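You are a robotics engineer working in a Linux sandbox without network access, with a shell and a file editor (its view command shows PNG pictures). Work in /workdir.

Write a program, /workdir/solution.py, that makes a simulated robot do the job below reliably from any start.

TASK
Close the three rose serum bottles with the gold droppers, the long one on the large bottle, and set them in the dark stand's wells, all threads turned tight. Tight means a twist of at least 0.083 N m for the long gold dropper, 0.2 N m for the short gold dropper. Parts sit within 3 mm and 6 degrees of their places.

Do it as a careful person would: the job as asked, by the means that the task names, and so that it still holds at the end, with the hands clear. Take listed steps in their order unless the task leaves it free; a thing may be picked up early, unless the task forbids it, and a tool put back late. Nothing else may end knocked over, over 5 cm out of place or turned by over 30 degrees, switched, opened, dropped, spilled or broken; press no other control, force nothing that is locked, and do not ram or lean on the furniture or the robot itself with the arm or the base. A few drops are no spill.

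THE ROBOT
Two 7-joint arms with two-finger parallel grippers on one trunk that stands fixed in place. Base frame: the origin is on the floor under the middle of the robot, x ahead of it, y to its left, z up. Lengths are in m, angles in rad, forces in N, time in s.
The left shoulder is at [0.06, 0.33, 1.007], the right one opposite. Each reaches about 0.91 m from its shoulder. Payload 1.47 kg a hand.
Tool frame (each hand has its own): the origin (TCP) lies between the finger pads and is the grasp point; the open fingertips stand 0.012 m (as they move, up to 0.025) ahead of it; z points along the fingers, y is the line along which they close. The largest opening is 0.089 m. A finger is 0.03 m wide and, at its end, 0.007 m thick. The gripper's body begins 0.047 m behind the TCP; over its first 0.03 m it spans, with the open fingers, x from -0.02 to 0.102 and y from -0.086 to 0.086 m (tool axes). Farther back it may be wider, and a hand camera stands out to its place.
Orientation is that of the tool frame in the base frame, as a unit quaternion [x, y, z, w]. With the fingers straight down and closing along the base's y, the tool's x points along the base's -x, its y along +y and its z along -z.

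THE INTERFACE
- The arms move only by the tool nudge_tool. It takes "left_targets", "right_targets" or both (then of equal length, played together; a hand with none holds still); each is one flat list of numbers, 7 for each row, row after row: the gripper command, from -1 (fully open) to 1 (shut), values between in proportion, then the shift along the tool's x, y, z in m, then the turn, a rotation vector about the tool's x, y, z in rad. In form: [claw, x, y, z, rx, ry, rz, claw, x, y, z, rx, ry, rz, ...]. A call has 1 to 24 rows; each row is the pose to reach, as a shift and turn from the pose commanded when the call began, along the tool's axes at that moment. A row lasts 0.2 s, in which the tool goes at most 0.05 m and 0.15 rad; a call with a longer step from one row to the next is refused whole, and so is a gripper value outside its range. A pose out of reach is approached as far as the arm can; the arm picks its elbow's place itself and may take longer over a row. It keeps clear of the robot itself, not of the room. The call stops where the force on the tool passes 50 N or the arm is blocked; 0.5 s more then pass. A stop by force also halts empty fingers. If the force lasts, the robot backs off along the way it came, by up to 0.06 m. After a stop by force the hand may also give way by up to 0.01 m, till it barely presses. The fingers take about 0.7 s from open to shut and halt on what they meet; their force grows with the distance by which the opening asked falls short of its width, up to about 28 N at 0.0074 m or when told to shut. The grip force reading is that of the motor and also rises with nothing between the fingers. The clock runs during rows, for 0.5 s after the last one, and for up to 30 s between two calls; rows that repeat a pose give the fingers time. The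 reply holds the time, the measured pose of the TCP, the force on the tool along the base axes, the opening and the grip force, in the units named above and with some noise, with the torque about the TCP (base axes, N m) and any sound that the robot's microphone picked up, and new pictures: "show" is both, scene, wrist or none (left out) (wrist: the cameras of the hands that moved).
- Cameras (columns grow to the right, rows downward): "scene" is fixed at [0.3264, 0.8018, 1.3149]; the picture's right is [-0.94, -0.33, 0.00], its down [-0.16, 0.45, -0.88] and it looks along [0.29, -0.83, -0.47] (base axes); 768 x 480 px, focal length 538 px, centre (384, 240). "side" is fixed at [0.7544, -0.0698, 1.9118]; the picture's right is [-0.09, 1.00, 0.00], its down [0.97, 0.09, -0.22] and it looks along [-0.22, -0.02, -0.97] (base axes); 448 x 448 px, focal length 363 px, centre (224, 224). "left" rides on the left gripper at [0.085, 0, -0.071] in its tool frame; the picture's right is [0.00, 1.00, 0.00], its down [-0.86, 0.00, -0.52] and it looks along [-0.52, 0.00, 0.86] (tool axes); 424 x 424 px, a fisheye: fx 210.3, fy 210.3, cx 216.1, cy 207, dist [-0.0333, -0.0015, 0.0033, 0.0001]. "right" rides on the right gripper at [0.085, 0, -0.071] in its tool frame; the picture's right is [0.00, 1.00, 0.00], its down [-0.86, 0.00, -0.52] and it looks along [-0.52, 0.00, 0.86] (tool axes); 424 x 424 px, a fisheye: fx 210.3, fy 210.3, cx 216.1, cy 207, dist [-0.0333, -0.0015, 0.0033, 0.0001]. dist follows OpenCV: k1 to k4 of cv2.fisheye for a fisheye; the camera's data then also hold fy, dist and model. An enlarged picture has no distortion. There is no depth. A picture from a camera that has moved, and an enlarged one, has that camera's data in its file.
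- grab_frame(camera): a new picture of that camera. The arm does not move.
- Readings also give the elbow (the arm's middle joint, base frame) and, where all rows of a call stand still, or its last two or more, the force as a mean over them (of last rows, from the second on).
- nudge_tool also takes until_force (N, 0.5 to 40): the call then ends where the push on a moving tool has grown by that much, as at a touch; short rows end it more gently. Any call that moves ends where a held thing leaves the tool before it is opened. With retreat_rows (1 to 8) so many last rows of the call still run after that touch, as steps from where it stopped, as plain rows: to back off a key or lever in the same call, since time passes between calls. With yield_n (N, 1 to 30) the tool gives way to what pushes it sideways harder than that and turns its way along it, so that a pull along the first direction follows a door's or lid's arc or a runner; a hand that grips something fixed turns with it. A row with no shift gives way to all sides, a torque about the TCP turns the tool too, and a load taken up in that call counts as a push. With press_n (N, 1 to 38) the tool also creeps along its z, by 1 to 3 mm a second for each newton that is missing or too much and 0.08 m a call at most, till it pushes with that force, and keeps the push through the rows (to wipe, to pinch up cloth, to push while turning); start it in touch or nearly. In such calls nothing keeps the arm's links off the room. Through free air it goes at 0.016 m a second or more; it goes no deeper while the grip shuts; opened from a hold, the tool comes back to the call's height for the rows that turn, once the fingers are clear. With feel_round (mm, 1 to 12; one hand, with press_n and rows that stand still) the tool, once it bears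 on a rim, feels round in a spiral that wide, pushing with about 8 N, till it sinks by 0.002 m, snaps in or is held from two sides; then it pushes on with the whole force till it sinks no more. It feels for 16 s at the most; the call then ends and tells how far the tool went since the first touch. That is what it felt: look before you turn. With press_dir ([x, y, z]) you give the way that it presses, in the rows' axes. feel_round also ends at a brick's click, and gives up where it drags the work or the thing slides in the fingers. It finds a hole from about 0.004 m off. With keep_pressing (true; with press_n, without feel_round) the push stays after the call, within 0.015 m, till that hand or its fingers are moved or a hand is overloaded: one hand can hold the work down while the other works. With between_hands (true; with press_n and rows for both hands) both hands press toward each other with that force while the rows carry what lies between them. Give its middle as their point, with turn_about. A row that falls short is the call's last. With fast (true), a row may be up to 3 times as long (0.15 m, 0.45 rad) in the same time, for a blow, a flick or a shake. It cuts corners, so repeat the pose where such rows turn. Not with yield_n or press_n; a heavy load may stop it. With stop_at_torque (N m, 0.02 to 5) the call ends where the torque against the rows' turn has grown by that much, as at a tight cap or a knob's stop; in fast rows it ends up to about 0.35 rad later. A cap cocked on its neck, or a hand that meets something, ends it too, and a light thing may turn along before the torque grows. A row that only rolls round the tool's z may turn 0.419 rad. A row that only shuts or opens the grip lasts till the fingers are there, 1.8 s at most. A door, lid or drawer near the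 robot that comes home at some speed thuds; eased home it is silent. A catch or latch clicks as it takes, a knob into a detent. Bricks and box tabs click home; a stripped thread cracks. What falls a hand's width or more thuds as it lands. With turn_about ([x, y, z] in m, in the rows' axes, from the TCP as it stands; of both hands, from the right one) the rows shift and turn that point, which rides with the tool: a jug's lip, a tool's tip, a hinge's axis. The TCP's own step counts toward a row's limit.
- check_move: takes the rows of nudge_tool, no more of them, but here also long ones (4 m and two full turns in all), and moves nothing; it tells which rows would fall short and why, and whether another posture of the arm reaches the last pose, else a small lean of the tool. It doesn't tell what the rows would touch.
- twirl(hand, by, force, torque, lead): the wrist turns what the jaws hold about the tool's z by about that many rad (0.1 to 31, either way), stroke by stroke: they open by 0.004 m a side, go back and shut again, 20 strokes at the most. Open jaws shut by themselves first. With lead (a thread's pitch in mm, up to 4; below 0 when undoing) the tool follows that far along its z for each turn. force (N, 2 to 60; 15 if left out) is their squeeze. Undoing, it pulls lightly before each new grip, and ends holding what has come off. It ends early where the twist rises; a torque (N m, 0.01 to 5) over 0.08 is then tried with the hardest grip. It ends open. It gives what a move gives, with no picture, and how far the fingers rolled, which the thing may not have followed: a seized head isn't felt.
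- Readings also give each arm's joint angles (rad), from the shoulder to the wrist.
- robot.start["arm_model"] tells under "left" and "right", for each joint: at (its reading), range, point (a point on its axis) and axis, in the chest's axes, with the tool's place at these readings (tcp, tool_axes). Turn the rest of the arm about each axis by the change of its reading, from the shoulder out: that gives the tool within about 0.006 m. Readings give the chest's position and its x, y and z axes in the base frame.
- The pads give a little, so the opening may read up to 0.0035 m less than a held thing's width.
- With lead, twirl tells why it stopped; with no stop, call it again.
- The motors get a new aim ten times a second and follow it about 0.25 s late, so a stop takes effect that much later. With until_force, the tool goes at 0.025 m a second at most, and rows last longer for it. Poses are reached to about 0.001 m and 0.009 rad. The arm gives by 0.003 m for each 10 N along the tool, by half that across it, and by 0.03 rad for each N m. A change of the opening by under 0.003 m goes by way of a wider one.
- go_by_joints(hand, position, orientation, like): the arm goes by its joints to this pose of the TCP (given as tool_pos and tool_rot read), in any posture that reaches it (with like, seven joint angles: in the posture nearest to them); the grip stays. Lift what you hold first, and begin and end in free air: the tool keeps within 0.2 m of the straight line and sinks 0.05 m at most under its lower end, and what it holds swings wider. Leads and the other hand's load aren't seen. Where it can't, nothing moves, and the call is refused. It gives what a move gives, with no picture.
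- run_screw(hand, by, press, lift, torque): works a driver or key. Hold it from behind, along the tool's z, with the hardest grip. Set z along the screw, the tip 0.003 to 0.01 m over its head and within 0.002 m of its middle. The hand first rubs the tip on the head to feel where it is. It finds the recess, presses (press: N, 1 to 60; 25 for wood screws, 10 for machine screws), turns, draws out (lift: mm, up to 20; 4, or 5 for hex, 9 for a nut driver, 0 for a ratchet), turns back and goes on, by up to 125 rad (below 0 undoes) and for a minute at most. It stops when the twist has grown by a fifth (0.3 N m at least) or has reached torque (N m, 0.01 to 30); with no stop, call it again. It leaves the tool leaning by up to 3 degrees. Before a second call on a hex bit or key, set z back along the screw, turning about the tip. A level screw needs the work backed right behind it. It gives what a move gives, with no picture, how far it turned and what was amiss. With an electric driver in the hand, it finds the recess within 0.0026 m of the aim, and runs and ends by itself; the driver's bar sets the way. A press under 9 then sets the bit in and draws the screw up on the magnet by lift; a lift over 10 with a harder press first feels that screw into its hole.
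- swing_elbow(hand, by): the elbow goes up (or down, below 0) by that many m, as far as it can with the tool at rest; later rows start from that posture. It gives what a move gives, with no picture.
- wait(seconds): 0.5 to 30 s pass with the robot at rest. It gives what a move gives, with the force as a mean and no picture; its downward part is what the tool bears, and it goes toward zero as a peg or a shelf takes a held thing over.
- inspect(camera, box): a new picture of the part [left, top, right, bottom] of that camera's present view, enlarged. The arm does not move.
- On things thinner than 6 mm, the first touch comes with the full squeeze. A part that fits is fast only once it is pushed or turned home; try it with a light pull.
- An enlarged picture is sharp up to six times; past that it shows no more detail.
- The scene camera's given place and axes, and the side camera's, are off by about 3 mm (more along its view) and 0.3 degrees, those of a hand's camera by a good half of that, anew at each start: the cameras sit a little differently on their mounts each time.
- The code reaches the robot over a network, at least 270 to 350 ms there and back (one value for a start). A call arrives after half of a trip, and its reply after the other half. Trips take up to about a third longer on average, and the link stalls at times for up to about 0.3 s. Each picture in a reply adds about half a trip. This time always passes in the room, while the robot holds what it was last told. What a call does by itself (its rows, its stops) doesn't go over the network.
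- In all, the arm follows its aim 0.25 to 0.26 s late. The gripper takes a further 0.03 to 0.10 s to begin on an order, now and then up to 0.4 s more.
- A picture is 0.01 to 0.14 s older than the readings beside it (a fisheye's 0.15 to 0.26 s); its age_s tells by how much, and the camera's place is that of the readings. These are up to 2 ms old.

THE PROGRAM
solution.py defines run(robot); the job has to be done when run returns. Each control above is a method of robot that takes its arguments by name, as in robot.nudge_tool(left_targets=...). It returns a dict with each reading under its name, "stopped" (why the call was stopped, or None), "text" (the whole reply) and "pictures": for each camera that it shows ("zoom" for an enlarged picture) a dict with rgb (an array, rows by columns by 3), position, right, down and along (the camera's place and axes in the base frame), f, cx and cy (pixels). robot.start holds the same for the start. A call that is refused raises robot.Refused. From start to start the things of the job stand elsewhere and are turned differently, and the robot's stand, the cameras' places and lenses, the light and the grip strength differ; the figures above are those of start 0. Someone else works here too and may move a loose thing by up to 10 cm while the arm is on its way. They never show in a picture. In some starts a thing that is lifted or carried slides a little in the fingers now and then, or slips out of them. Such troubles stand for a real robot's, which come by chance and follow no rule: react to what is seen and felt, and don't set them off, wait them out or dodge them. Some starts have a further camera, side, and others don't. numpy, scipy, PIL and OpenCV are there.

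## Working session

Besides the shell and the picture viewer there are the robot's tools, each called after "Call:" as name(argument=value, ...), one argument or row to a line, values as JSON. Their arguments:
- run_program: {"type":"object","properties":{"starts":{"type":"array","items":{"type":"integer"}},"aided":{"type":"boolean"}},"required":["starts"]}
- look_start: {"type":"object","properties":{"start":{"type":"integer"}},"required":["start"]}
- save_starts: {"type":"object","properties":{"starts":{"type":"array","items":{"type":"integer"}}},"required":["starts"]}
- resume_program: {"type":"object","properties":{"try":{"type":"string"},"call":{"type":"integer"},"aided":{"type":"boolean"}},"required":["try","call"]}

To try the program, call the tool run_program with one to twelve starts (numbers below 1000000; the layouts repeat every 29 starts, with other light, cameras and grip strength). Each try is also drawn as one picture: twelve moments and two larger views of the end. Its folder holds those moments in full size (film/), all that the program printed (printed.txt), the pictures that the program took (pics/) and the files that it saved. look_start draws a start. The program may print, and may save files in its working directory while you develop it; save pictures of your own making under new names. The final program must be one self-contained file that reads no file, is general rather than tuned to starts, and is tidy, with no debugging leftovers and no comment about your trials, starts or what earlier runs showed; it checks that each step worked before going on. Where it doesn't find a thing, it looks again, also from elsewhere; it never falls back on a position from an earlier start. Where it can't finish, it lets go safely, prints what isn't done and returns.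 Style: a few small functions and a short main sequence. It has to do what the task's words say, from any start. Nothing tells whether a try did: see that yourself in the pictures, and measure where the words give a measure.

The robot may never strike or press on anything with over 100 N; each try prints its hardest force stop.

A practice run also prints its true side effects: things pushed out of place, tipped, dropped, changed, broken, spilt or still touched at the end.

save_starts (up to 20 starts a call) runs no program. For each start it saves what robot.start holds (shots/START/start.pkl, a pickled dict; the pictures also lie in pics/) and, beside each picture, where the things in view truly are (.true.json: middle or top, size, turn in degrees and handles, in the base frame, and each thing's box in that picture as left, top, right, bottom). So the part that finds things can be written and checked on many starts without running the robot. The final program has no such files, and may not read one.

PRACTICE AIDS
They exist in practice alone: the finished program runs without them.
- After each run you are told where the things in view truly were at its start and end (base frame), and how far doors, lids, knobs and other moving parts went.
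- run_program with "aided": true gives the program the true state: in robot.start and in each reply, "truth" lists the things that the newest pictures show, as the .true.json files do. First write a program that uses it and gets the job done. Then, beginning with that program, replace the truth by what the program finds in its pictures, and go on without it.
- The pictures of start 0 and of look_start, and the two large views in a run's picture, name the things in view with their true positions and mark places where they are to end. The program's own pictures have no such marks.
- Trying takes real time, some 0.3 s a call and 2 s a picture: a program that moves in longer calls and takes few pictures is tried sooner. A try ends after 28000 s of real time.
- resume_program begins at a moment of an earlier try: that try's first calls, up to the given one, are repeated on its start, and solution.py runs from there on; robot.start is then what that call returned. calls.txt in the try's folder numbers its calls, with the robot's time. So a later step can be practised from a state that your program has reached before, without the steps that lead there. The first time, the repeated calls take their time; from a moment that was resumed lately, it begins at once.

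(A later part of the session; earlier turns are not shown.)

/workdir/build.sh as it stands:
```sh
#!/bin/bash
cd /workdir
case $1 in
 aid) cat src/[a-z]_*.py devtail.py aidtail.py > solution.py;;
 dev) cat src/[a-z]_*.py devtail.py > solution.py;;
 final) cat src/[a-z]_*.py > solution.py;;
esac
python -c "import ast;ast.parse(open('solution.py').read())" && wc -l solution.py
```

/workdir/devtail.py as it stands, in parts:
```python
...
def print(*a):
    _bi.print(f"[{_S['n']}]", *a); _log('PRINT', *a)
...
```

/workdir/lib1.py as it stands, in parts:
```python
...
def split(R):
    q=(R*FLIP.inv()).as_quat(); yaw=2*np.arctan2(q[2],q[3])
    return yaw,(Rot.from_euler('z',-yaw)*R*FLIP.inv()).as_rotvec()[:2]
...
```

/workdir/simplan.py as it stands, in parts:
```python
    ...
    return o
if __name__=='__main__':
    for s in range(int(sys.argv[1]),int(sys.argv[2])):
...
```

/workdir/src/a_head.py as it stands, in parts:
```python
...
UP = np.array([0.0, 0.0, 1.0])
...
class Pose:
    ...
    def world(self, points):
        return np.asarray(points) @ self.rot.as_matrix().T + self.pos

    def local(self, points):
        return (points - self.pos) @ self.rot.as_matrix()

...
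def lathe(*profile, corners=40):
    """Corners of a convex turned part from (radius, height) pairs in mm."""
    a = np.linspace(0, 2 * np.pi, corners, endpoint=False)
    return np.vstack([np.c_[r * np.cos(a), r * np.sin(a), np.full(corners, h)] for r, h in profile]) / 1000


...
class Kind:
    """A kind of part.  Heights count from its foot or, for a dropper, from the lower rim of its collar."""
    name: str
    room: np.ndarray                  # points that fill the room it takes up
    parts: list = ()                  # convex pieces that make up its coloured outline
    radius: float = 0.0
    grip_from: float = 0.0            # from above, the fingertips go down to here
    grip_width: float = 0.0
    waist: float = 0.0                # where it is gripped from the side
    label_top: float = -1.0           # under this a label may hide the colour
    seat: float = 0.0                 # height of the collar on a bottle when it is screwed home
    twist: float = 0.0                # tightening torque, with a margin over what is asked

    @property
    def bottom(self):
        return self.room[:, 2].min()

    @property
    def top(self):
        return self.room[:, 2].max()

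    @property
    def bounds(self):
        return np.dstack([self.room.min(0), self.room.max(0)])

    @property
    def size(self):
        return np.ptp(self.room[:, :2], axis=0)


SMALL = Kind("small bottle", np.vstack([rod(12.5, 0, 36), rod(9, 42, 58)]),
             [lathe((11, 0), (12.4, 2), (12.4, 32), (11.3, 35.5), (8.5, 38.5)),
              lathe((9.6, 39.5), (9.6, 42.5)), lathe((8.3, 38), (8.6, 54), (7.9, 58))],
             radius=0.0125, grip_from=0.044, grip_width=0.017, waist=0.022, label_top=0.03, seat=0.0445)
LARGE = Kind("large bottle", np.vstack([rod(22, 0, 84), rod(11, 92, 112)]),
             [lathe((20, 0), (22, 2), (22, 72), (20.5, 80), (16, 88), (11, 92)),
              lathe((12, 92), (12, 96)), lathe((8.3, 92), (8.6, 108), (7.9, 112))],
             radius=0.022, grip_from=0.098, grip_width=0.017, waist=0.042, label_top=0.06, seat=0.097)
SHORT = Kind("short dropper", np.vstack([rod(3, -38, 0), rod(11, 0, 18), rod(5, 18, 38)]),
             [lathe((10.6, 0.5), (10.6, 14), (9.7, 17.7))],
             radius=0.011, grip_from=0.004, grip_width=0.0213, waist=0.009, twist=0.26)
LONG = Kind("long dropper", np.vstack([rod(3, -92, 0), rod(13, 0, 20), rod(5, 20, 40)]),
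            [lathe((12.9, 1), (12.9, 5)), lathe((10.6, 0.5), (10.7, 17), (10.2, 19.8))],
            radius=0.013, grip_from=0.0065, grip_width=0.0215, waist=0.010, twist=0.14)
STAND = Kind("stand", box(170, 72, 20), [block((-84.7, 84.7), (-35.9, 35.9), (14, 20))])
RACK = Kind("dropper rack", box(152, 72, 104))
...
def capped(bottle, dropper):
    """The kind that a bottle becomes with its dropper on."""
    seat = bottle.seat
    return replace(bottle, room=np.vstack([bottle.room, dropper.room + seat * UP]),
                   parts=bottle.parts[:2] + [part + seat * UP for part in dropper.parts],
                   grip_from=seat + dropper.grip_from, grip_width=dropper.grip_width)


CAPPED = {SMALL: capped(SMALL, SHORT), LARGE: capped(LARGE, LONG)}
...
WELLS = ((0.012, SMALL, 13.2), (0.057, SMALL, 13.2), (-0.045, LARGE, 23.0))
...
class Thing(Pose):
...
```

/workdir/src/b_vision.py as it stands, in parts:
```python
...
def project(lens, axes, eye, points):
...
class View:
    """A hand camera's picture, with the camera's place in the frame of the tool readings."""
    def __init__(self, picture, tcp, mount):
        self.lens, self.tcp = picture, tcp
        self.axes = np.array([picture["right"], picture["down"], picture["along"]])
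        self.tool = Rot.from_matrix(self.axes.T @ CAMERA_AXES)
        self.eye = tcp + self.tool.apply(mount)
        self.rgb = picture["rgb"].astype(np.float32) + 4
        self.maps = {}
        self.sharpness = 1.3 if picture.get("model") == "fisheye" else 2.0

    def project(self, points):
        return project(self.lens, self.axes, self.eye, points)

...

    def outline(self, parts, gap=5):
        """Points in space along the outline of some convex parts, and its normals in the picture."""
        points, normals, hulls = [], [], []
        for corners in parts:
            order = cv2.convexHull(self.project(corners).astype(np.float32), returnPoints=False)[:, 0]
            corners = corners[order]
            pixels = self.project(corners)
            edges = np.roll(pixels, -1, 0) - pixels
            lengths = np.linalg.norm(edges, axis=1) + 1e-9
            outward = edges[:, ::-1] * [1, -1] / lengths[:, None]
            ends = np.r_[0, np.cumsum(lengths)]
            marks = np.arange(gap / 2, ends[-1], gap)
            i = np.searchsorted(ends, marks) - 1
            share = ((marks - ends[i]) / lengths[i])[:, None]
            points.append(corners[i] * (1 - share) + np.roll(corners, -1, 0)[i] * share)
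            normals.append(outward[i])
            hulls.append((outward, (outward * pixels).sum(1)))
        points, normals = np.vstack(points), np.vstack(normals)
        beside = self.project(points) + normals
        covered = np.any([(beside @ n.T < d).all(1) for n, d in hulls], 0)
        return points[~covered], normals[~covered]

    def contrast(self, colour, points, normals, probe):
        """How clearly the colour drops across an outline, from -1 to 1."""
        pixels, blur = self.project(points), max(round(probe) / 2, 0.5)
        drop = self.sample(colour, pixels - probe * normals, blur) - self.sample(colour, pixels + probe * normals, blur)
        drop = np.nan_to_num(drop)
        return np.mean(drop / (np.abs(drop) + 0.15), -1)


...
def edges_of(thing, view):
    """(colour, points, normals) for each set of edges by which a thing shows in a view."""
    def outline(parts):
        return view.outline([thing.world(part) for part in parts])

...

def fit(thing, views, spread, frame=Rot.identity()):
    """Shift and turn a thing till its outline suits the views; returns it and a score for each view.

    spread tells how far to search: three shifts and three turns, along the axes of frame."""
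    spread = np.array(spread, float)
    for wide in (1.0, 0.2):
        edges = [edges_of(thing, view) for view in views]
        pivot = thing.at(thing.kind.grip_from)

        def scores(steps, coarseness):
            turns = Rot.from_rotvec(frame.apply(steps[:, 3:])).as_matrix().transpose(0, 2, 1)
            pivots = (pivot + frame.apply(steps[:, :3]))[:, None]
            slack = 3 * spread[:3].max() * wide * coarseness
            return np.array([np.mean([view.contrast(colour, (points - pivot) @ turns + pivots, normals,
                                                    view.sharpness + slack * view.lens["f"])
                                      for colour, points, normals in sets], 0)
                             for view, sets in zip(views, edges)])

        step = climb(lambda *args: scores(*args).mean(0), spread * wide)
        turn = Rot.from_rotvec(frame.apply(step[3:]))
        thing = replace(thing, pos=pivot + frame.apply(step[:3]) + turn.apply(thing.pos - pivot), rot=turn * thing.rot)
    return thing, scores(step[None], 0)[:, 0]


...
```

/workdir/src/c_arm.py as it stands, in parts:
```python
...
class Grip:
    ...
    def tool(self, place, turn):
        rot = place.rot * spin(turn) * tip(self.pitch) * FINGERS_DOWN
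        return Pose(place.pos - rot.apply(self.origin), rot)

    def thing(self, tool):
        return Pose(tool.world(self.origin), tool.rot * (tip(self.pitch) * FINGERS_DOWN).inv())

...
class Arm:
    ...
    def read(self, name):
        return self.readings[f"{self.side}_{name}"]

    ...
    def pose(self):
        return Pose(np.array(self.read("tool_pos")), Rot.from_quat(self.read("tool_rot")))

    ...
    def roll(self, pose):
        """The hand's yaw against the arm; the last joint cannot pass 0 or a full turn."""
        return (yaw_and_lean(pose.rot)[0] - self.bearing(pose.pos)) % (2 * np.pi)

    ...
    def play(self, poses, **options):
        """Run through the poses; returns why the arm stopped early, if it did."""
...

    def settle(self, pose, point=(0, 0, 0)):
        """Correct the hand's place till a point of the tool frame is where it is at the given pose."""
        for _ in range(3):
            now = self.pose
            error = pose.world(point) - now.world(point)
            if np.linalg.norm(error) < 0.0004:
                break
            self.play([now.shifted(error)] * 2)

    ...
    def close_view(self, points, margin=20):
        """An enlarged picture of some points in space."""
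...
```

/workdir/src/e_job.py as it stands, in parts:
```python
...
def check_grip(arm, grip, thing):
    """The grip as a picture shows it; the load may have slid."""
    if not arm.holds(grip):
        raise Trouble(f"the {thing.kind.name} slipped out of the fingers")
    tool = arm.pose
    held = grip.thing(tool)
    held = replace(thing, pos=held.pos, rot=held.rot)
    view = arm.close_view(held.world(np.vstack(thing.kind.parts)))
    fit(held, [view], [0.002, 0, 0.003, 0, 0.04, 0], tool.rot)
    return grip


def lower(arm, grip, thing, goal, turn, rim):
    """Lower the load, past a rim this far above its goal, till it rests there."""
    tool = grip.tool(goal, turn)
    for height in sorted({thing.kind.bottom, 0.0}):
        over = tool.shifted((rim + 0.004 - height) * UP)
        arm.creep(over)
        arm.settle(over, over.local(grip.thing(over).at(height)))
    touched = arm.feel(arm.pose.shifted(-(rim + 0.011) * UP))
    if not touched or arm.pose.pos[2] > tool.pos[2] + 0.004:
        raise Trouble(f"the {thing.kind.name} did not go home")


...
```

```bash
cd /workdir && cat > lg.sh <<'E'
#!/bin/bash
# lg.sh run from to : compact log
awk -v a=$2 -v b=${3:-9999} '{ if ($1 ~ /^[0-9]+$/) n=$1; if (n>=a && n<=b) print }' /workdir/runs/$1/log.txt | grep -v -E '^[0-9]+ (inspect|grab_frame)' | sed -E "s/nudge_ //; s/\{'until_force': ([0-9]+)\}/u\1/; s/: the force on the tool changed by as much.*//; s/, /,/g; s/ T \[[^]]*\]//" | cut -c1-${W:-175}
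E
chmod +x lg.sh; ./lg.sh 008_start1 43; ./lg.sh 008_start4 43 | grep -E 'FIT|>>|!!'; ./lg.sh 008_start4 97 106
```

```text
43 t=120.5 r 24  p [0.3836,-0.4961,1.0761] F [-0.5,-0.2,-0.6] w 0.0888 q [-2.6,0.6,2.4,2.1,-0.4,1.5,0.1] ez 1.2741 
44 t=122.3 r 5  p [0.3617,-0.5196,1.0801] F [0.1,0.3,0.4] w 0.0888 q [-2.7,0.6,2.4,2.1,-0.4,1.5,0.4] ez 1.2632 
45 t=126.1 go_by_ r 0  p [0.3602,-0.5199,1.0803] F [-0.4,-1.0,0.0] w 0.0888 q [-0.5,-0.4,-0.0,2.1,-0.0,1.4,0.0] ez 1.2963 
46 t=131.7 l 24  p [0.5195,0.0086,0.9606] F [1.1,-0.7,0.7] w 0.089 q [0.1,0.4,0.5,1.7,-0.2,1.2,-1.2] ez 1.2672 
47 t=133.2 l 3  p [0.5303,-0.0253,0.9532] F [-0.3,0.4,-0.5] w 0.089 q [0.2,0.5,0.6,1.5,-0.3,1.2,-1.3] ez 1.2475 
49 t=137.5 l 15  p [0.5304,-0.0249,0.9556] F [-0.1,-0.9,0.8] w 0.089 q [0.4,0.4,0.3,1.5,-0.1,1.2,0.2] ez 1.2504 
   FIT SMALL [ 0.5314 -0.0248  0.7648] moved [0.4 0.2 1.8] tilt 0.0 sc [0.47 0.55] err [0.4 0.2 1.8] true [0.531,-0.025,0.792] tilt 0 yaw 133.0 d050_004
51 t=141.0 l 2  p [0.5323,-0.0257,0.9549] F [-0.1,0.0,-0.4] w 0.031 q [0.4,0.4,0.3,1.5,-0.2,1.2,0.2] ez 1.2504 
52 t=146.6 l 24 u5 p [0.5309,-0.0246,0.8528] F [0.2,0.6,-0.6] w 0.031 q [0.4,0.5,0.3,1.7,-0.2,1.0,0.3] ez 1.2325 
53 t=148.8 l 7 u5 p [0.5308,-0.024,0.8323] F [0.6,-0.4,0.2] w 0.031 q [0.4,0.6,0.3,1.7,-0.2,0.9,0.3] ez 1.2286 
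54 t=150.1 l 2  p [0.5311,-0.0241,0.8342] F [-0.5,0.5,-1.1] w 0.031 q [0.4,0.6,0.3,1.7,-0.2,0.9,0.3] ez 1.2291 
55 t=151.3 l 2  p [0.5318,-0.0249,0.8339] F [0.5,1.0,-0.4] w 0.031 q [0.4,0.6,0.3,1.7,-0.2,0.9,0.3] ez 1.2273 
56 t=152.6 l 2  p [0.5313,-0.0257,0.8339] F [-0.6,0.4,0.0] w 0.031 q [0.4,0.6,0.3,1.7,-0.2,0.9,0.3] ez 1.2273 
57 t=153.8 l 1  p [0.5313,-0.0258,0.8339] F [1.0,0.1,0.3] w 0.0158 q [0.4,0.6,0.3,1.7,-0.2,0.9,0.2] ez 1.2273 
58 t=155.4 l 4 u5 p [0.5322,-0.0249,0.8467] F [0.8,-0.2,-0.1] w 0.0158 q [0.4,0.5,0.3,1.7,-0.2,0.9,0.2] ez 1.2315 
59 t=156.7 l 2  p [0.5401,-0.0242,0.8448] F [0.2,1.1,-1.1] w 0.0158 q [0.4,0.6,0.3,1.6,-0.2,1.0,0.2] ez 1.2273 
   FIT SMALL [ 0.5415 -0.0257  0.7679] moved [ 2.1 -1.3 -7.8] tilt 13.8 sc [0.38] err [-3.4  2.  -6.9] true [0.539,-0.024,0.803] tilt 0 yaw 134.0 d060_005
>> lower small bottle@[ 0.5314 -0.0248  0.7648] ->[ 0.5408 -0.0241  0.763 ] cpu 26
61 t=159.0 l 4 u5 p [0.5412,-0.0245,0.8361] F [-0.7,0.0,0.7] w 0.0158 q [0.4,0.6,0.3,1.6,-0.2,0.9,0.2] ez 1.226 
62 t=160.6 l 12 u3 p [0.5416,-0.0247,0.8341] F [0.8,-0.6,-0.6] w 0.0158 q [0.4,0.6,0.3,1.7,-0.2,0.9,0.2] ez 1.2236 ["stopped in row 4 (left hand)
63 t=161.9 l 1  p [0.5415,-0.0247,0.8341] F [0.2,-0.1,0.2] w 0.0308 q [0.4,0.6,0.3,1.7,-0.2,0.9,0.2] ez 1.2236 
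64 t=164.1 l 7  p [0.542,-0.0254,0.9554] F [-0.5,-0.6,-0.4] w 0.0308 q [0.4,0.5,0.3,1.5,-0.2,1.2,0.2] ez 1.2467 
65 t=166.4 l 7  p [0.5406,-0.0236,0.9538] F [-0.2,-0.5,-0.6] w 0.0308 q [0.5,0.5,0.2,1.5,-0.1,1.2,0.8] ez 1.2506 
67 t=170.5 l 14  p [0.5415,-0.0246,0.9559] F [0.6,-0.3,0.0] w 0.0308 q [0.3,0.5,0.5,1.5,-0.2,1.2,-0.6] ez 1.2451 
   FIT SMALL [ 0.5413 -0.0234  0.7644] moved [ 0.1  1.  -0.6] tilt 0.0 sc [0.56 0.51] err [0.3 0.6 1.4] true [0.541,-0.024,0.792] tilt 0 yaw 134.0 d068_006
>> hold small bottle@[ 0.5413 -0.0234  0.7644] cpu 26
69 t=176.7 l 22  p [0.3606,0.5216,1.081] F [0.0,-0.7,0.1] w 0.0308 q [-0.5,-0.4,-0.1,2.1,-0.0,1.4,0.0] ez 1.2981 
70 t=179.9 go_by_ l 0  p [0.4495,-0.0008,1.0395] F [0.1,-0.5,0.7] w 0.0308 q [0.3,-0.3,0.7,2.5,-2.0,0.8,-0.7] ez 1.2997 
71 t=181.5 l 4  p [0.4742,-0.0221,0.9541] F [0.5,-0.4,-0.2] w 0.0469 q [0.3,0.2,0.8,2.4,-2.0,1.2,-0.6] ez 1.2872 
72 t=187.2 l 24 u5 p [0.4757,-0.0233,0.8461] F [-0.4,0.3,-0.4] w 0.0469 q [0.4,0.6,0.6,2.3,-2.1,1.5,-0.5] ez 1.2319 
73 t=191.5 l 17 u5 p [0.4755,-0.0236,0.7888] F [0.7,-0.9,-0.3] w 0.0469 q [0.5,0.7,0.6,2.3,-2.2,1.6,-0.4] ez 1.1946 
74 t=195.3 l 15 u5 p [0.5332,-0.0229,0.7881] F [0.2,0.5,0.0] w 0.0469 q [0.5,0.8,0.5,2.2,-2.3,1.5,-0.4] ez 1.1894 
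75 t=196.6 l 2  p [0.5337,-0.0237,0.7871] F [-0.2,0.6,0.6] w 0.0469 q [0.5,0.8,0.5,2.2,-2.3,1.5,-0.4] ez 1.1872 
76 t=197.8 l 2  p [0.5335,-0.0236,0.7882] F [0.6,0.2,0.6] w 0.0469 q [0.5,0.8,0.5,2.2,-2.3,1.5,-0.4] ez 1.1846 
77 t=199.0 l 2  p [0.5336,-0.0236,0.7882] F [0.2,0.0,-0.2] w 0.0469 q [0.5,0.8,0.5,2.2,-2.3,1.5,-0.4] ez 1.1846 
78 t=200.5 l 1  p [0.5334,-0.0239,0.7877] F [0.2,-0.2,0.3] w 0.0237 q [0.5,0.8,0.5,2.2,-2.3,1.5,-0.4] ez 1.1846 
79 t=205.3 r 20  p [0.5407,-0.0234,0.9533] F [-0.5,0.1,-0.1] w 0.0888 q [0.2,0.4,0.5,1.6,-0.2,1.2,-0.7] ez 1.2578 
81 t=209.7 r 15  p [0.542,-0.0237,0.9554] F [-0.3,0.0,-0.7] w 0.0888 q [0.4,0.4,0.2,1.6,-0.1,1.2,0.8] ez 1.2615 
   FIT SMALL [ 0.5411 -0.0232  0.764 ] moved [-0.2  0.2 -0.4] tilt 0.0 sc [0.46 0.57] err [0.1 0.8 1. ] true [0.541,-0.024,0.792] tilt 0 yaw 134.0 d082_007
>> transfer short dropper@[ 0.6625 -0.1859  0.867 ] ->[ 0.5411 -0.0232  0.814 ] small bottle@[ 0.5411 -0.0232  0.764 ] cpu 27
83 t=214.2 r 8  p [0.6621,-0.1862,0.9546] F [0.2,0.7,-1.0] w 0.0888 q [0.1,0.5,0.2,1.4,-0.1,1.3,0.5] ez 1.232 
85 t=218.6 r 15  p [0.6631,-0.1855,0.9562] F [-0.5,0.7,0.5] w 0.0888 q [-0.1,0.6,0.4,1.3,-0.2,1.3,-0.9] ez 1.2274 
   FIT SHORT [ 0.664  -0.1862  0.8679] moved [ 1.5 -0.3  0.9] tilt 0.0 sc [0.49 0.51] err [-0.   0.8  0.9] true [0.664,-0.187,0.857] tilt 0 yaw -87.0 d086_008
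87 t=222.3 r 2  p [0.6636,-0.1864,0.9546] F [-0.2,0.0,-0.3] w 0.0354 q [-0.1,0.6,0.4,1.3,-0.2,1.3,-0.9] ez 1.2282 
88 t=226.2 r 15 u5 p [0.6639,-0.1858,0.8966] F [0.1,0.1,0.7] w 0.0354 q [-0.1,0.6,0.4,1.4,-0.2,1.1,-0.9] ez 1.222 
89 t=227.4 r 2  p [0.6638,-0.1857,0.8966] F [-0.4,0.2,0.4] w 0.0354 q [-0.1,0.6,0.4,1.4,-0.2,1.1,-0.9] ez 1.222 
90 t=228.6 r 2  p [0.6648,-0.1866,0.8973] F [0.3,0.0,-0.1] w 0.0354 q [-0.1,0.6,0.4,1.4,-0.2,1.1,-0.9] ez 1.2206 
91 t=229.9 r 2  p [0.6647,-0.1864,0.8965] F [-0.4,-0.2,-0.7] w 0.0354 q [-0.1,0.6,0.4,1.4,-0.2,1.1,-0.9] ez 1.2184 
92 t=231.3 r 1  p [0.6647,-0.1864,0.8965] F [0.5,-0.1,-0.6] w 0.0214 q [-0.1,0.6,0.4,1.4,-0.2,1.1,-0.9] ez 1.2184 
93 t=235.9 r 18 u5 p [0.6637,-0.1862,0.964] F [0.3,0.7,0.0] w 0.0214 q [-0.1,0.6,0.4,1.3,-0.2,1.3,-1.0] ez 1.2287 
94 t=239.5 r 14  p [0.5406,-0.0239,0.9652] F [-0.9,-0.1,0.1] w 0.0214 q [0.2,0.4,0.4,1.6,-0.1,1.2,0.1] ez 1.2628 
   FIT SHORT [ 0.5396 -0.0246  0.9354] moved [-1.  -0.6 -1.2] tilt 3.6 sc [0.34] err [-0.9 -0.9 -0.6] true [0.54,-0.024,0.926] tilt 0 yaw -132.0 d095_009
>> lower short dropper@[ 0.664  -0.1862  0.8679] ->[ 0.5411 -0.0232  0.814 ] cpu 30
96 t=244.8 r 19 u5 p [0.542,-0.0229,0.8914] F [0.6,-0.3,-1.4] w 0.0214 q [0.2,0.4,0.4,1.7,-0.2,1.0,0.2] ez 1.252 
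97 t=246.1 r 2  p [0.5415,-0.0234,0.8927] F [-0.1,0.6,-0.3] w 0.0214 q [0.2,0.4,0.4,1.7,-0.2,1.0,0.2] ez 1.2525 
98 t=249.1 r 11 u5 p [0.5417,-0.0237,0.8538] F [0.7,-0.1,0.4] w 0.0214 q [0.3,0.5,0.4,1.8,-0.2,0.9,0.2] ez 1.2447 
99 t=250.3 r 2  p [0.5417,-0.0233,0.8551] F [-0.5,-0.3,-0.9] w 0.0214 q [0.3,0.5,0.4,1.8,-0.2,0.9,0.2] ez 1.2454 
100 t=251.6 r 2  p [0.5407,-0.0228,0.8547] F [0.7,-0.6,-0.3] w 0.0214 q [0.3,0.5,0.4,1.8,-0.2,0.9,0.2] ez 1.2463 
101 t=252.8 r 2  p [0.5417,-0.0235,0.855] F [0.7,0.2,0.6] w 0.0214 q [0.3,0.5,0.4,1.8,-0.2,0.9,0.2] ez 1.2443 
102 t=256.6 r 20 u3 p [0.5413,-0.023,0.842] F [0.0,0.2,0.0] w 0.0214 q [0.3,0.5,0.4,1.8,-0.2,0.9,0.2] ez 1.2404 ["stopped in row 15 (right hand)
103 t=257.9 r 1  p [0.5413,-0.0231,0.842] F [-0.2,0.0,0.5] w 0.0352 q [0.3,0.5,0.4,1.8,-0.2,0.9,0.2] ez 1.2404 
104 t=260.1 r 7  p [0.5406,-0.0234,0.9546] F [0.4,1.0,-0.3] w 0.0352 q [0.3,0.4,0.4,1.6,-0.1,1.2,0.1] ez 1.2614 
>> screw_tight small bottle@[ 0.5411 -0.0232  0.764 ] cpu 30
105 t=264.0 r 15  p [0.5409,-0.0235,0.9542] F [-0.1,0.2,-0.7] w 0.0352 q [0.1,0.4,0.6,1.6,-0.2,1.2,-1.4] ez 1.2575 
107 t=268.2 r 14  p [0.5404,-0.0226,0.9567] F [-0.3,1.0,0.0] w 0.0352 q [0.3,0.4,0.4,1.6,-0.1,1.2,0.1] ez 1.2633 
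   FIT SHORT [ 0.5405 -0.0234  0.8125] moved [-0.6 -0.2 -0.1] tilt 0.0 sc [0.21 0.29] err [-0.5 -0.4 -0.5] true [0.541,-0.023,0.803] tilt 1 yaw -131.0 d108_010
!! screw_tight the short dropper is not where it was
!! close_next the short dropper is not where it was
PRINT Trouble: the short dropper is not where it was
>> let_go cpu 30
109 t=273.5 r 18  p [0.3596,-0.52,1.08] F [0.7,0.5,0.9] w 0.0352 q [-0.3,-0.4,-0.2,2.1,-0.1,1.4,0.1] ez 1.2932 
110 t=274.8 l 1  p [0.533,-0.0235,0.7875] F [-0.3,0.2,0.1] w 0.0435 q [0.5,0.8,0.5,2.2,-2.3,1.5,-0.4] ez 1.1846 
111 t=276.8 l 6  p [0.4747,-0.0231,0.7866] F [-0.6,0.1,0.0] w 0.0438 q [0.5,0.7,0.5,2.3,-2.2,1.6,-0.4] ez 1.197 
112 t=279.6 l 10  p [0.4746,-0.0222,0.9562] F [0.0,0.2,0.1] w 0.0438 q [0.4,0.2,0.7,2.4,-2.0,1.2,-0.6] ez 1.2879 
113 t=281.3 l 4  p [0.4503,-0.0003,1.0405] F [0.0,0.7,0.3] w 0.0438 q [0.3,-0.3,0.6,2.5,-2.0,0.8,-0.7] ez 1.3012 
114 t=284.5 go_by_ l 0  p [0.3597,0.5201,1.08] F [0.2,-0.2,1.7] w 0.0438 q [-0.5,-0.4,-0.0,2.1,-0.0,1.4,0.0] ez 1.2937 
END cpu 30.226189375
   FIT SMALL [0.6387 0.1623 0.7635] moved [-0.3  0.3  0.5] tilt 0.0 sc [0.45 0.48] err [-0.3  0.3  0.5] true [0.639,0.162,0.792] tilt 0 yaw 120.0 d050_004
   FIT SMALL [0.4842 0.1321 0.7695] moved [-11.9   6.8  -6.2] tilt 7.5 sc [0.38] err [-8.5  5.3 -5.7] true [0.496,0.125,0.804] tilt 1 yaw 105.0 d060_005
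>> lower small bottle@[0.6387 0.1623 0.7635] ->[0.4959 0.126  0.763 ] cpu 20
   FIT SMALL [0.4964 0.1256 0.7634] moved [-0.  -0.4 -0.3] tilt 0.0 sc [0.47 0.56] err [ 0.4 -0.4  0.4] true [0.496,0.126,0.792] tilt 0 yaw 105.0 d071_006
>> hold small bottle@[0.4964 0.1256 0.7634] cpu 21
   FIT SMALL [0.4966 0.1235 0.7626] moved [ 0.2 -2.1 -0.8] tilt 0.0 sc [0.53 0.52] err [ 0.6 -0.5 -0.4] true [0.496,0.124,0.792] tilt 0 yaw 105.0 d085_007
>> transfer short dropper@[ 0.5915 -0.2659  0.867 ] ->[0.4966 0.1235 0.8126] small bottle@[0.4966 0.1235 0.7626] cpu 21
   FIT SHORT [ 0.5908 -0.2681  0.8664] moved [-0.7 -2.2 -0.6] tilt 0.0 sc [0.49 0.47] err [-0.2 -0.1 -0.6] true [0.591,-0.268,0.857] tilt 0 yaw -93.0 d089_008
   FIT SHORT [0.4957 0.1232 0.9557] moved [0.5 0.5 3.3] tilt 15.9 sc [0.38] err [-1.2 -1.8  3. ] true [0.495,0.123,0.943] tilt 0 yaw -108.0 d098_009
>> lower short dropper@[ 0.5908 -0.2681  0.8664] ->[0.4966 0.1235 0.8126] cpu 24
!! lower the short dropper did not go home
!! transfer the short dropper did not go home
!! close_next the short dropper did not go home
>> let_go cpu 24
97 t=247.8 r 21  p [0.4953,0.123,0.9818] F [0.9,0.4,-0.1] w 0.0208 q [0.3,0.7,0.8,1.2,-0.5,1.4,0.3] ez 1.2096 
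   FIT SHORT [0.4957 0.1232 0.9557] moved [0.5 0.5 3.3] tilt 15.9 sc [0.38] err [-1.2 -1.8  3. ] true [0.495,0.123,0.943] tilt 0 yaw -108.0 d098_009
>> lower short dropper@[ 0.5908 -0.2681  0.8664] ->[0.4966 0.1235 0.8126] cpu 24
99 t=254.0 r 23 u5 p [0.4974,0.125,0.8928] F [-0.3,0.3,-0.3] w 0.0208 q [0.3,0.8,0.8,1.4,-0.5,1.2,0.3] ez 1.195 
100 t=255.3 r 2  p [0.4969,0.1237,0.8919] F [-0.8,0.0,-0.4] w 0.0208 q [0.3,0.8,0.8,1.4,-0.5,1.2,0.3] ez 1.1934 
101 t=258.4 r 11 u5 p [0.4962,0.1232,0.8543] F [-0.8,-0.4,0.2] w 0.0208 q [0.3,0.8,0.7,1.4,-0.6,1.1,0.3] ez 1.1833 
102 t=259.6 r 2  p [0.497,0.1237,0.8545] F [-0.1,0.0,0.2] w 0.0208 q [0.3,0.8,0.7,1.4,-0.6,1.1,0.3] ez 1.1817 
103 t=260.9 r 2  p [0.497,0.1237,0.8532] F [0.0,0.2,-1.0] w 0.0208 q [0.3,0.8,0.7,1.4,-0.6,1.1,0.3] ez 1.1817 
104 t=262.1 r 2  p [0.4968,0.1239,0.8545] F [0.7,-0.4,0.1] w 0.0208 q [0.3,0.8,0.7,1.4,-0.6,1.1,0.3] ez 1.1817 
105 t=264.3 r 20 u3 p [0.4976,0.1233,0.8493] F [-0.3,0.2,0.3] w 0.0208 q [0.3,0.8,0.7,1.4,-0.6,1.1,0.3] ez 1.1833 ["stopped in row 6 (right hand)
!! lower the short dropper did not go home
!! transfer the short dropper did not go home
!! close_next the short dropper did not go home
PRINT Trouble: the short dropper did not go home
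>> let_go cpu 24
106 t=265.6 r 1  p [0.4976,0.1233,0.8493] F [-0.8,0.9,0.0] w 0.0401 q [0.3,0.8,0.7,1.4,-0.6,1.1,0.3] ez 1.1833 
```

```bash
cd /workdir && cat > dv.py <<'E'
import sys,glob,pickle,time
exec(''.join(open(f).read() for f in sorted(glob.glob('/workdir/src/[a-z]_*.py'))))
warnings.simplefilter('ignore'); np.set_printoptions(precision=4,suppress=True,linewidth=180)
KINDS=dict(SMALL=SMALL,LARGE=LARGE,SHORT=SHORT,LONG=LONG,STAND=STAND,RACK=RACK,CSMALL=CAPPED[SMALL],CLARGE=CAPPED[LARGE])
def unpack(p):
    lens,tcp,m=p; lens=dict(lens); lens['rgb']=cv2.imdecode(lens['rgb'],1); return View(lens,tcp,m)
def load(f):
    d=pickle.load(open(f,'rb')); d['views']=[unpack(p) for p in d['views']]
    if 'kind' in d:
        d['thing']=Thing(d['pos'],d['rot'],KINDS[d['kind']]); d['res']=Thing(*d['found'],KINDS[d['kind']])
    return d
def draw(v,things=(),label='',size=424):
    im=v.lens['rgb'][:,:,::-1].copy(); s=size/im.shape[0]; im=cv2.resize(im,None,fx=s,fy=s,interpolation=cv2.INTER_AREA if s<1 else cv2.INTER_CUBIC)
    for th,c in zip(things,[(0,255,0),(255,0,255),(255,255,0),(0,0,255)]*5):
        for e in edges_of(th,v):
            for p in (v.project(e[1])+.5)*s-.5: cv2.circle(im,(int(round(p[0])),int(round(p[1]))),0 if size<400 else 1,c,-1)
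    cv2.putText(im,label,(4,14),0,.45,(0,255,255),1); return im
def sheet(ims,cols,out='/workdir/v/m.png'):
    rows=[np.hstack(ims[i:i+cols]) for i in range(0,len(ims),cols)]; W=max(r.shape[1] for r in rows)
    cv2.imwrite(out,np.vstack([np.pad(r,((0,0),(0,W-r.shape[1]),(0,0))) for r in rows]))
if __name__=='__main__':
    cols,size=int(sys.argv[1]),int(sys.argv[2]); ims=[]
    for a in sys.argv[3:]:
        plain=a.endswith('!'); r,n=a.rstrip('!').split(':')
        for f in sorted(glob.glob(f'/workdir/runs/{r}/d{n}*.pkl')):
            d=load(f)
            ims+=[draw(v,[d['res']] if 'res' in d and not plain else [],f"{r[-7:]} {f.split('/')[-1][:4]} {d.get('kind','')}",size) for v in d['views']]
    sheet(ims,cols)
E
python dv.py 3 424 008_start1:060! 008_start1:095! 008_start4:098! 008_start1:108! 008_start4:085
```

```text
(no output)
```

View /workdir/v/m.png

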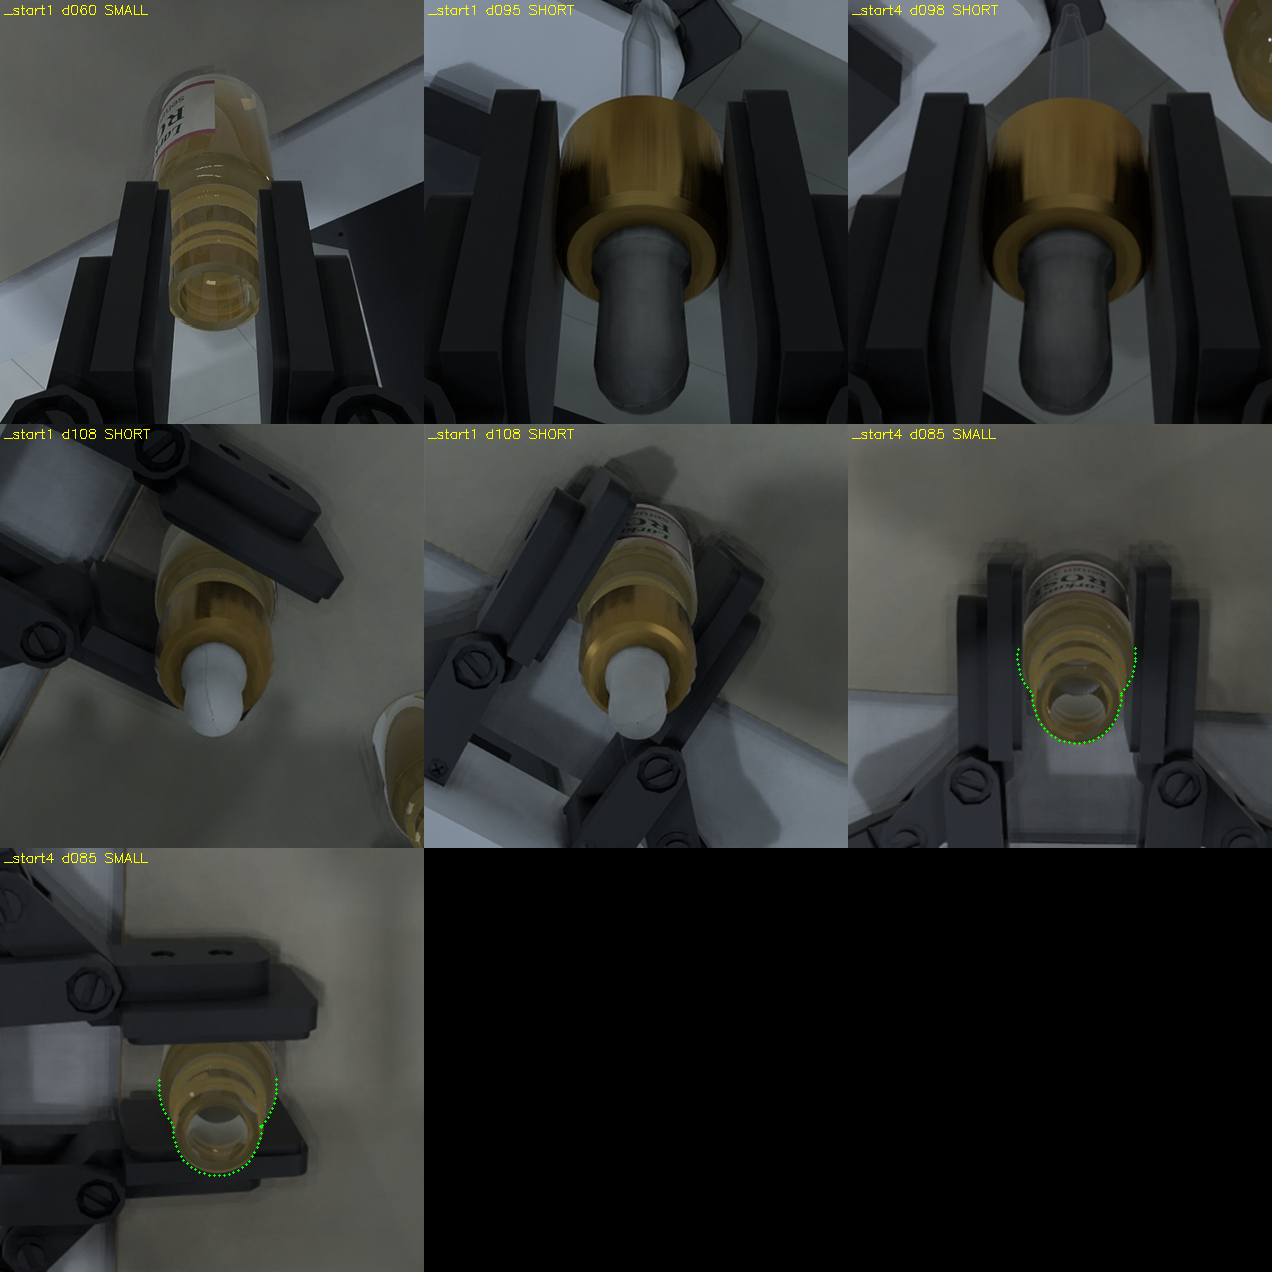

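```bash
cd /workdir && python - <<'E'
s=open('src/a_head.py').read()
s=s.replace('''    radius: float = 0.0
''','''    teat: list = ()                   # the white piece on top of them
    radius: float = 0.0
''')
s=s.replace('''             [lathe((10.6, 0.5), (10.6, 14), (9.7, 17.7))],
''','''             [lathe((10.6, 0.5), (10.6, 14), (9.7, 17.7))], [lathe((5.2, 18), (5.2, 20), (4.7, 34), (2, 37.5))],
''')
s=s.replace('''(10.2, 19.8))],
''','''(10.2, 19.8))],
            [lathe((5.2, 20), (5.2, 22), (4.7, 36), (2, 39.5))],
''')
s=s.replace('''for part in dropper.parts],
''','''for part in dropper.parts],
                   teat=[part + seat * UP for part in dropper.teat],
''')
open('src/a_head.py','w').write(s)
s=open('src/b_vision.py').read()
a=s.index("    def outline("); b=s.index("    def contrast(")
s=s[:a]+'''    def hull(self, corners):
        """The corners of a convex part that make its outline, their pixels, and each edge's length and normal."""
        corners = corners[cv2.convexHull(self.project(corners).astype(np.float32), returnPoints=False)[:, 0]]
        pixels = self.project(corners)
        edges = np.roll(pixels, -1, 0) - pixels
        lengths = np.linalg.norm(edges, axis=1) + 1e-9
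        return corners, pixels, lengths, edges[:, ::-1] * [1, -1] / lengths[:, None]

    def covers(self, parts, pixels):
        covered = np.zeros(len(pixels), bool)
        for _, corners, _, normals in map(self.hull, parts):
            covered |= (pixels @ normals.T < (normals * corners).sum(1)).all(1)
        return covered

    def outline(self, parts, gap=5):
        """Points in space along the outline of some convex parts, and its normals in the picture."""
        points, normals = [], []
        for corners, _, lengths, outward in map(self.hull, parts):
            ends = np.r_[0, np.cumsum(lengths)]
            marks = np.arange(gap / 2, ends[-1], gap)
            i = np.searchsorted(ends, marks) - 1
            share = ((marks - ends[i]) / lengths[i])[:, None]
            points.append(corners[i] * (1 - share) + np.roll(corners, -1, 0)[i] * share)
            normals.append(outward[i])
        points, normals = np.vstack(points), np.vstack(normals)
        free = ~self.covers(parts, self.project(points) + normals)
        return points[free], normals[free]

'''+s[b:]
a=s.index("    def outline(parts):"); b=s.index("def fit(")
s=s[:a]+'''    parts, teat = ([thing.world(part) for part in pieces] for pieces in (thing.kind.parts, thing.kind.teat))
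    points, normals = view.outline(parts, view.gap)
    if thing.kind is STAND:
        wells = [thing.world(lathe((radius, 18)) + [x, 0, 0]) for x, _, radius in WELLS]
        return [(red, points, normals), (dark, *view.outline(wells, view.gap))]
    keep = (thing.local(points)[:, 2] > thing.kind.label_top) | thing.lying
    keep &= ~view.covers(teat, view.project(points))
    points, normals = points[keep], normals[keep]
    if teat:
        rim, outward = view.outline(teat, view.gap)
        on_collar = view.covers(parts, view.project(rim) + view.gap * outward)
        points, normals = np.vstack([points, rim[on_collar]]), np.vstack([normals, -outward[on_collar]])
    return [(yellow, points, normals)]


'''+s[b:]
s=s.replace('''self.sharpness = 1.3 if picture.get("model") == "fisheye" else 2.0''','''self.sharpness, self.gap = (1.3, 2.5) if picture.get("model") == "fisheye" else (2.0, 5)''')
s=s.replace("def outline(self, parts, gap=5)","def outline(self, parts, gap)")
open('src/b_vision.py','w').write(s)

s=open('src/c_arm.py').read()
s=s.replace('''    def settle(self''','''    def feel_round(self):
        """Press down lightly and search for the way in."""
        down = self.pose.rot.inv().apply(-UP).tolist()
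        self.play([self.pose] * 3, press_n=5, feel_round=3, press_dir=down)

    def settle(self''').replace("< 0.0004:","< 0.0006:")
open('src/c_arm.py','w').write(s)
s=open('src/e_job.py').read()
s=s.replace('''    if not touched or arm.pose.pos[2] > tool.pos[2] + 0.004:
''','''    if rim and arm.pose.pos[2] > tool.pos[2] + 0.004:
        arm.feel_round()
    if not touched or arm.pose.pos[2] > tool.pos[2] + 0.004:
''')
s=s.replace("view = arm.close_view(held.world(np.vstack(thing.kind.parts)))","view = arm.close_view(held.world(thing.kind.room))")
open('src/e_job.py','w').write(s)
E
cat > t.py <<'E'
from dv import *
ims=[]
for f in glob.glob('runs/008_*/d*fit.pkl'):
    d=load(f)
    if d['kind']=='SHORT' and len(d['views'])==2:
        r,sc=fit(d['thing'],d['views'],d['spread']); print(f,r.pos,sc,d['res'].pos,d['scores'])
        ims+=[draw(v,[r]) for v in d['views']]
sheet(ims,3)
E
python t.py; ./build.sh aid
```

```text
runs/008_start1/d108_010_fit.pkl [ 0.5406 -0.0232  0.8125] [0.3355 0.3871] [ 0.5405 -0.0234  0.8125] [0.2125 0.2863]
runs/008_start1/d086_008_fit.pkl [ 0.6639 -0.1862  0.8676] [0.5406 0.529 ] [ 0.664  -0.1862  0.8679] [0.4942 0.5097]
runs/008_start4/d089_008_fit.pkl [ 0.5907 -0.2681  0.866 ] [0.5282 0.4928] [ 0.5908 -0.2681  0.8664] [0.4883 0.4738]
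1129 solution.py
```

View /workdir/v/m.png

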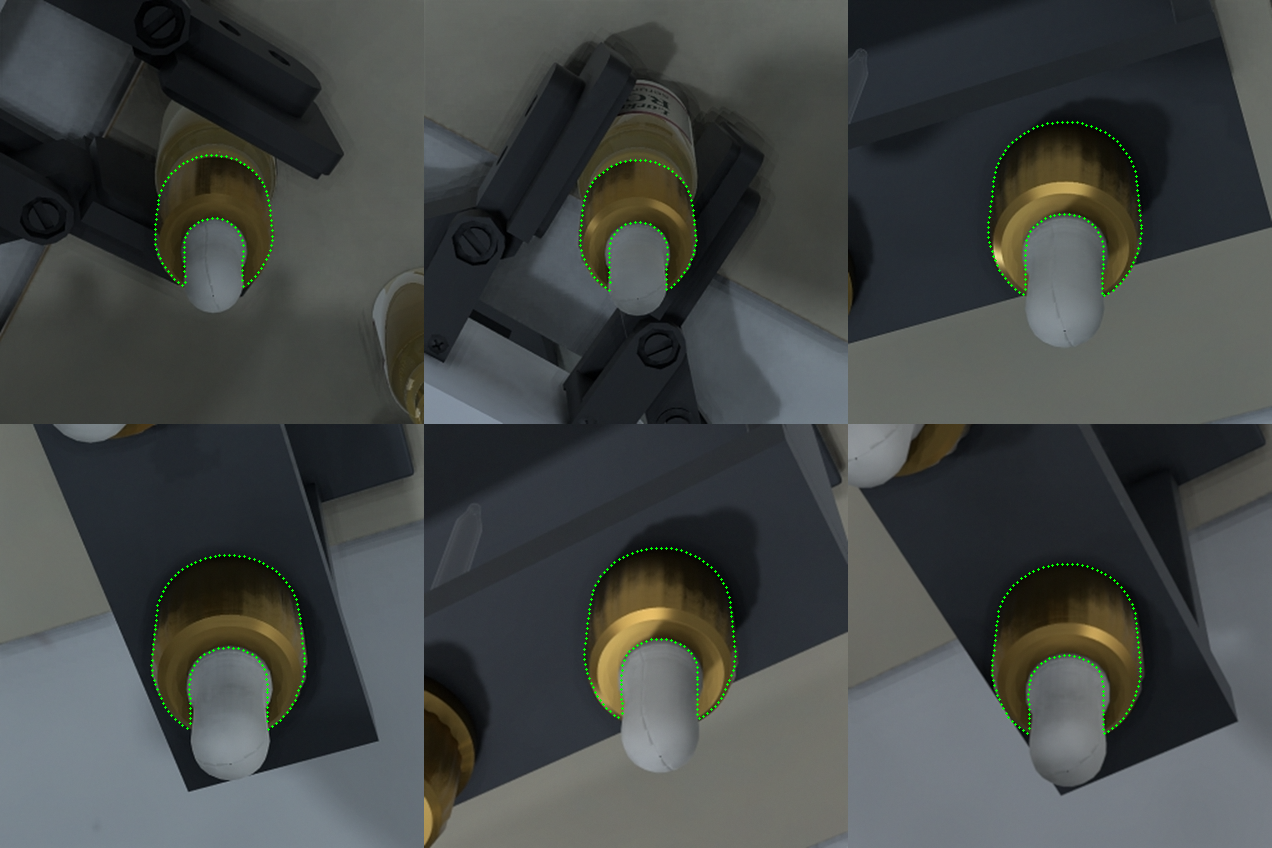

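Call:
run_program(
  starts=[1,4],
  aided=true,
)

```text
start 1: the program ran to its end; ended at 970 s after 340 calls; force stops 0; side effects: none; picture: runs/009_start1/film.png
truly, at the start (base frame, m): dark wooden stand middle [0.653, 0.086, 0.773], turned -42.0 degrees; large rose serum bottle middle [0.664, 0.322, 0.819], turned -57.0 degrees; small rose serum bottle middle [0.531, -0.025, 0.792], turned 133.0 degrees; small rose serum bottle middle [0.609, -0.035, 0.792], turned 13.0 degrees; long gold dropper middle [0.661, -0.139, 0.831], turned -87.0 degrees; short gold dropper middle [0.659, -0.091, 0.857], turned -87.0 degrees; short gold dropper middle [0.664, -0.187, 0.857], turned -87.0 degrees; dropper teat middle [0.659, -0.089, 0.896], slid to -0.0 (shut 0.0, open 0.002); cream work board middle [0.615, 0.059, 0.759], turned -87.0 degrees; dropper teat middle [0.661, -0.137, 0.898], slid to -0.0 (shut 0.0, open 0.002); dropper teat middle [0.664, -0.185, 0.896], slid to -0.0 (shut 0.0, open 0.002); pipette holder middle [0.661, -0.139, 0.815], turned -87.0 degrees; empty spare bottle middle [0.784, 0.221, 0.79], turned -50.0 degrees; small funnel middle [0.79, 0.055, 0.78], turned -90.0 degrees; empty spare bottle middle [0.784, 0.262, 0.79], turned -90.0 degrees
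truly, at the end (base frame, m): dark wooden stand middle [0.654, 0.085, 0.773], turned -42.0 degrees; large rose serum bottle middle [0.555, -0.111, 0.819], turned -104.0 degrees; small rose serum bottle middle [0.663, 0.077, 0.799], turned 148.0 degrees; small rose serum bottle middle [0.696, 0.047, 0.799], turned -123.0 degrees; long gold dropper middle [0.555, -0.111, 0.826], turned 111.0 degrees; short gold dropper middle [0.696, 0.047, 0.804], turned 22.0 degrees; short gold dropper middle [0.663, 0.077, 0.804], turned 78.0 degrees
truly, parts that move: dropper teat slides from 0 (shut) to 2 (open) mm: -0 at the start, -0 to -0 on the way, -0 at the end; kitchen scale tare button slides from 0 (shut) to 2 (open) mm: -0 at the start, -0 to -0 on the way, -0 at the end
[339] Trouble: the stand is not where it was

start 4: the program ran to its end; ended at 961 s after 324 calls; force stops 0; side effects: none; picture: runs/009_start4/film.png
truly, at the start (base frame, m): dark wooden stand middle [0.584, -0.036, 0.773], turned 73.0 degrees; large rose serum bottle middle [0.497, 0.032, 0.819], turned -94.0 degrees; small rose serum bottle middle [0.639, 0.162, 0.792], turned 120.0 degrees; small rose serum bottle middle [0.61, 0.248, 0.792], turned 65.0 degrees; long gold dropper middle [0.593, -0.22, 0.831], turned -93.0 degrees; short gold dropper middle [0.595, -0.172, 0.857], turned -93.0 degrees; short gold dropper middle [0.591, -0.268, 0.857], turned -93.0 degrees; cream work board middle [0.567, -0.019, 0.759], turned -93.0 degrees; dropper teat middle [0.595, -0.17, 0.896], slid to -0.0 (shut 0.0, open 0.002); dropper teat middle [0.595, -0.174, 0.896], slid to -0.0 (shut 0.0, open 0.002); dropper teat middle [0.593, -0.218, 0.898], slid to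 -0.0 (shut 0.0, open 0.002); dropper teat middle [0.593, -0.222, 0.898], slid to -0.0 (shut 0.0, open 0.002); empty spare bottle middle [0.734, 0.221, 0.79], turned -50.0 degrees; small funnel middle [0.74, 0.055, 0.78], turned -90.0 degrees; empty spare bottle middle [0.734, 0.262, 0.79], turned -90.0 degrees; empty spare bottle middle [0.776, 0.179, 0.79], turned 70.0 degrees
truly, at the end (base frame, m): dark wooden stand middle [0.585, -0.036, 0.773], turned 73.0 degrees; large rose serum bottle middle [0.496, 0.032, 0.819], turned -99.0 degrees; small rose serum bottle middle [0.589, -0.024, 0.799], turned 104.0 degrees; small rose serum bottle middle [0.601, 0.019, 0.799], turned -2.0 degrees; long gold dropper middle [0.496, 0.032, 0.826], turned 116.0 degrees; short gold dropper middle [0.601, 0.019, 0.804], turned -7.0 degrees; short gold dropper middle [0.589, -0.024, 0.804], turned 75.0 degrees
truly, parts that move: dropper teat slides from 0 (shut) to 2 (open) mm: -0 at the start, -0 to -0 on the way, -0 at the end; kitchen scale tare button slides from 0 (shut) to 2 (open) mm: -0 at the start, -0 to -0 on the way, -0 at the end; heat knob turns from 0 (shut) to 180 (open) degrees: 0 at the start, 0 to 0 on the way, 0 at the end
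[322] Trouble: the stand is not where it was
```

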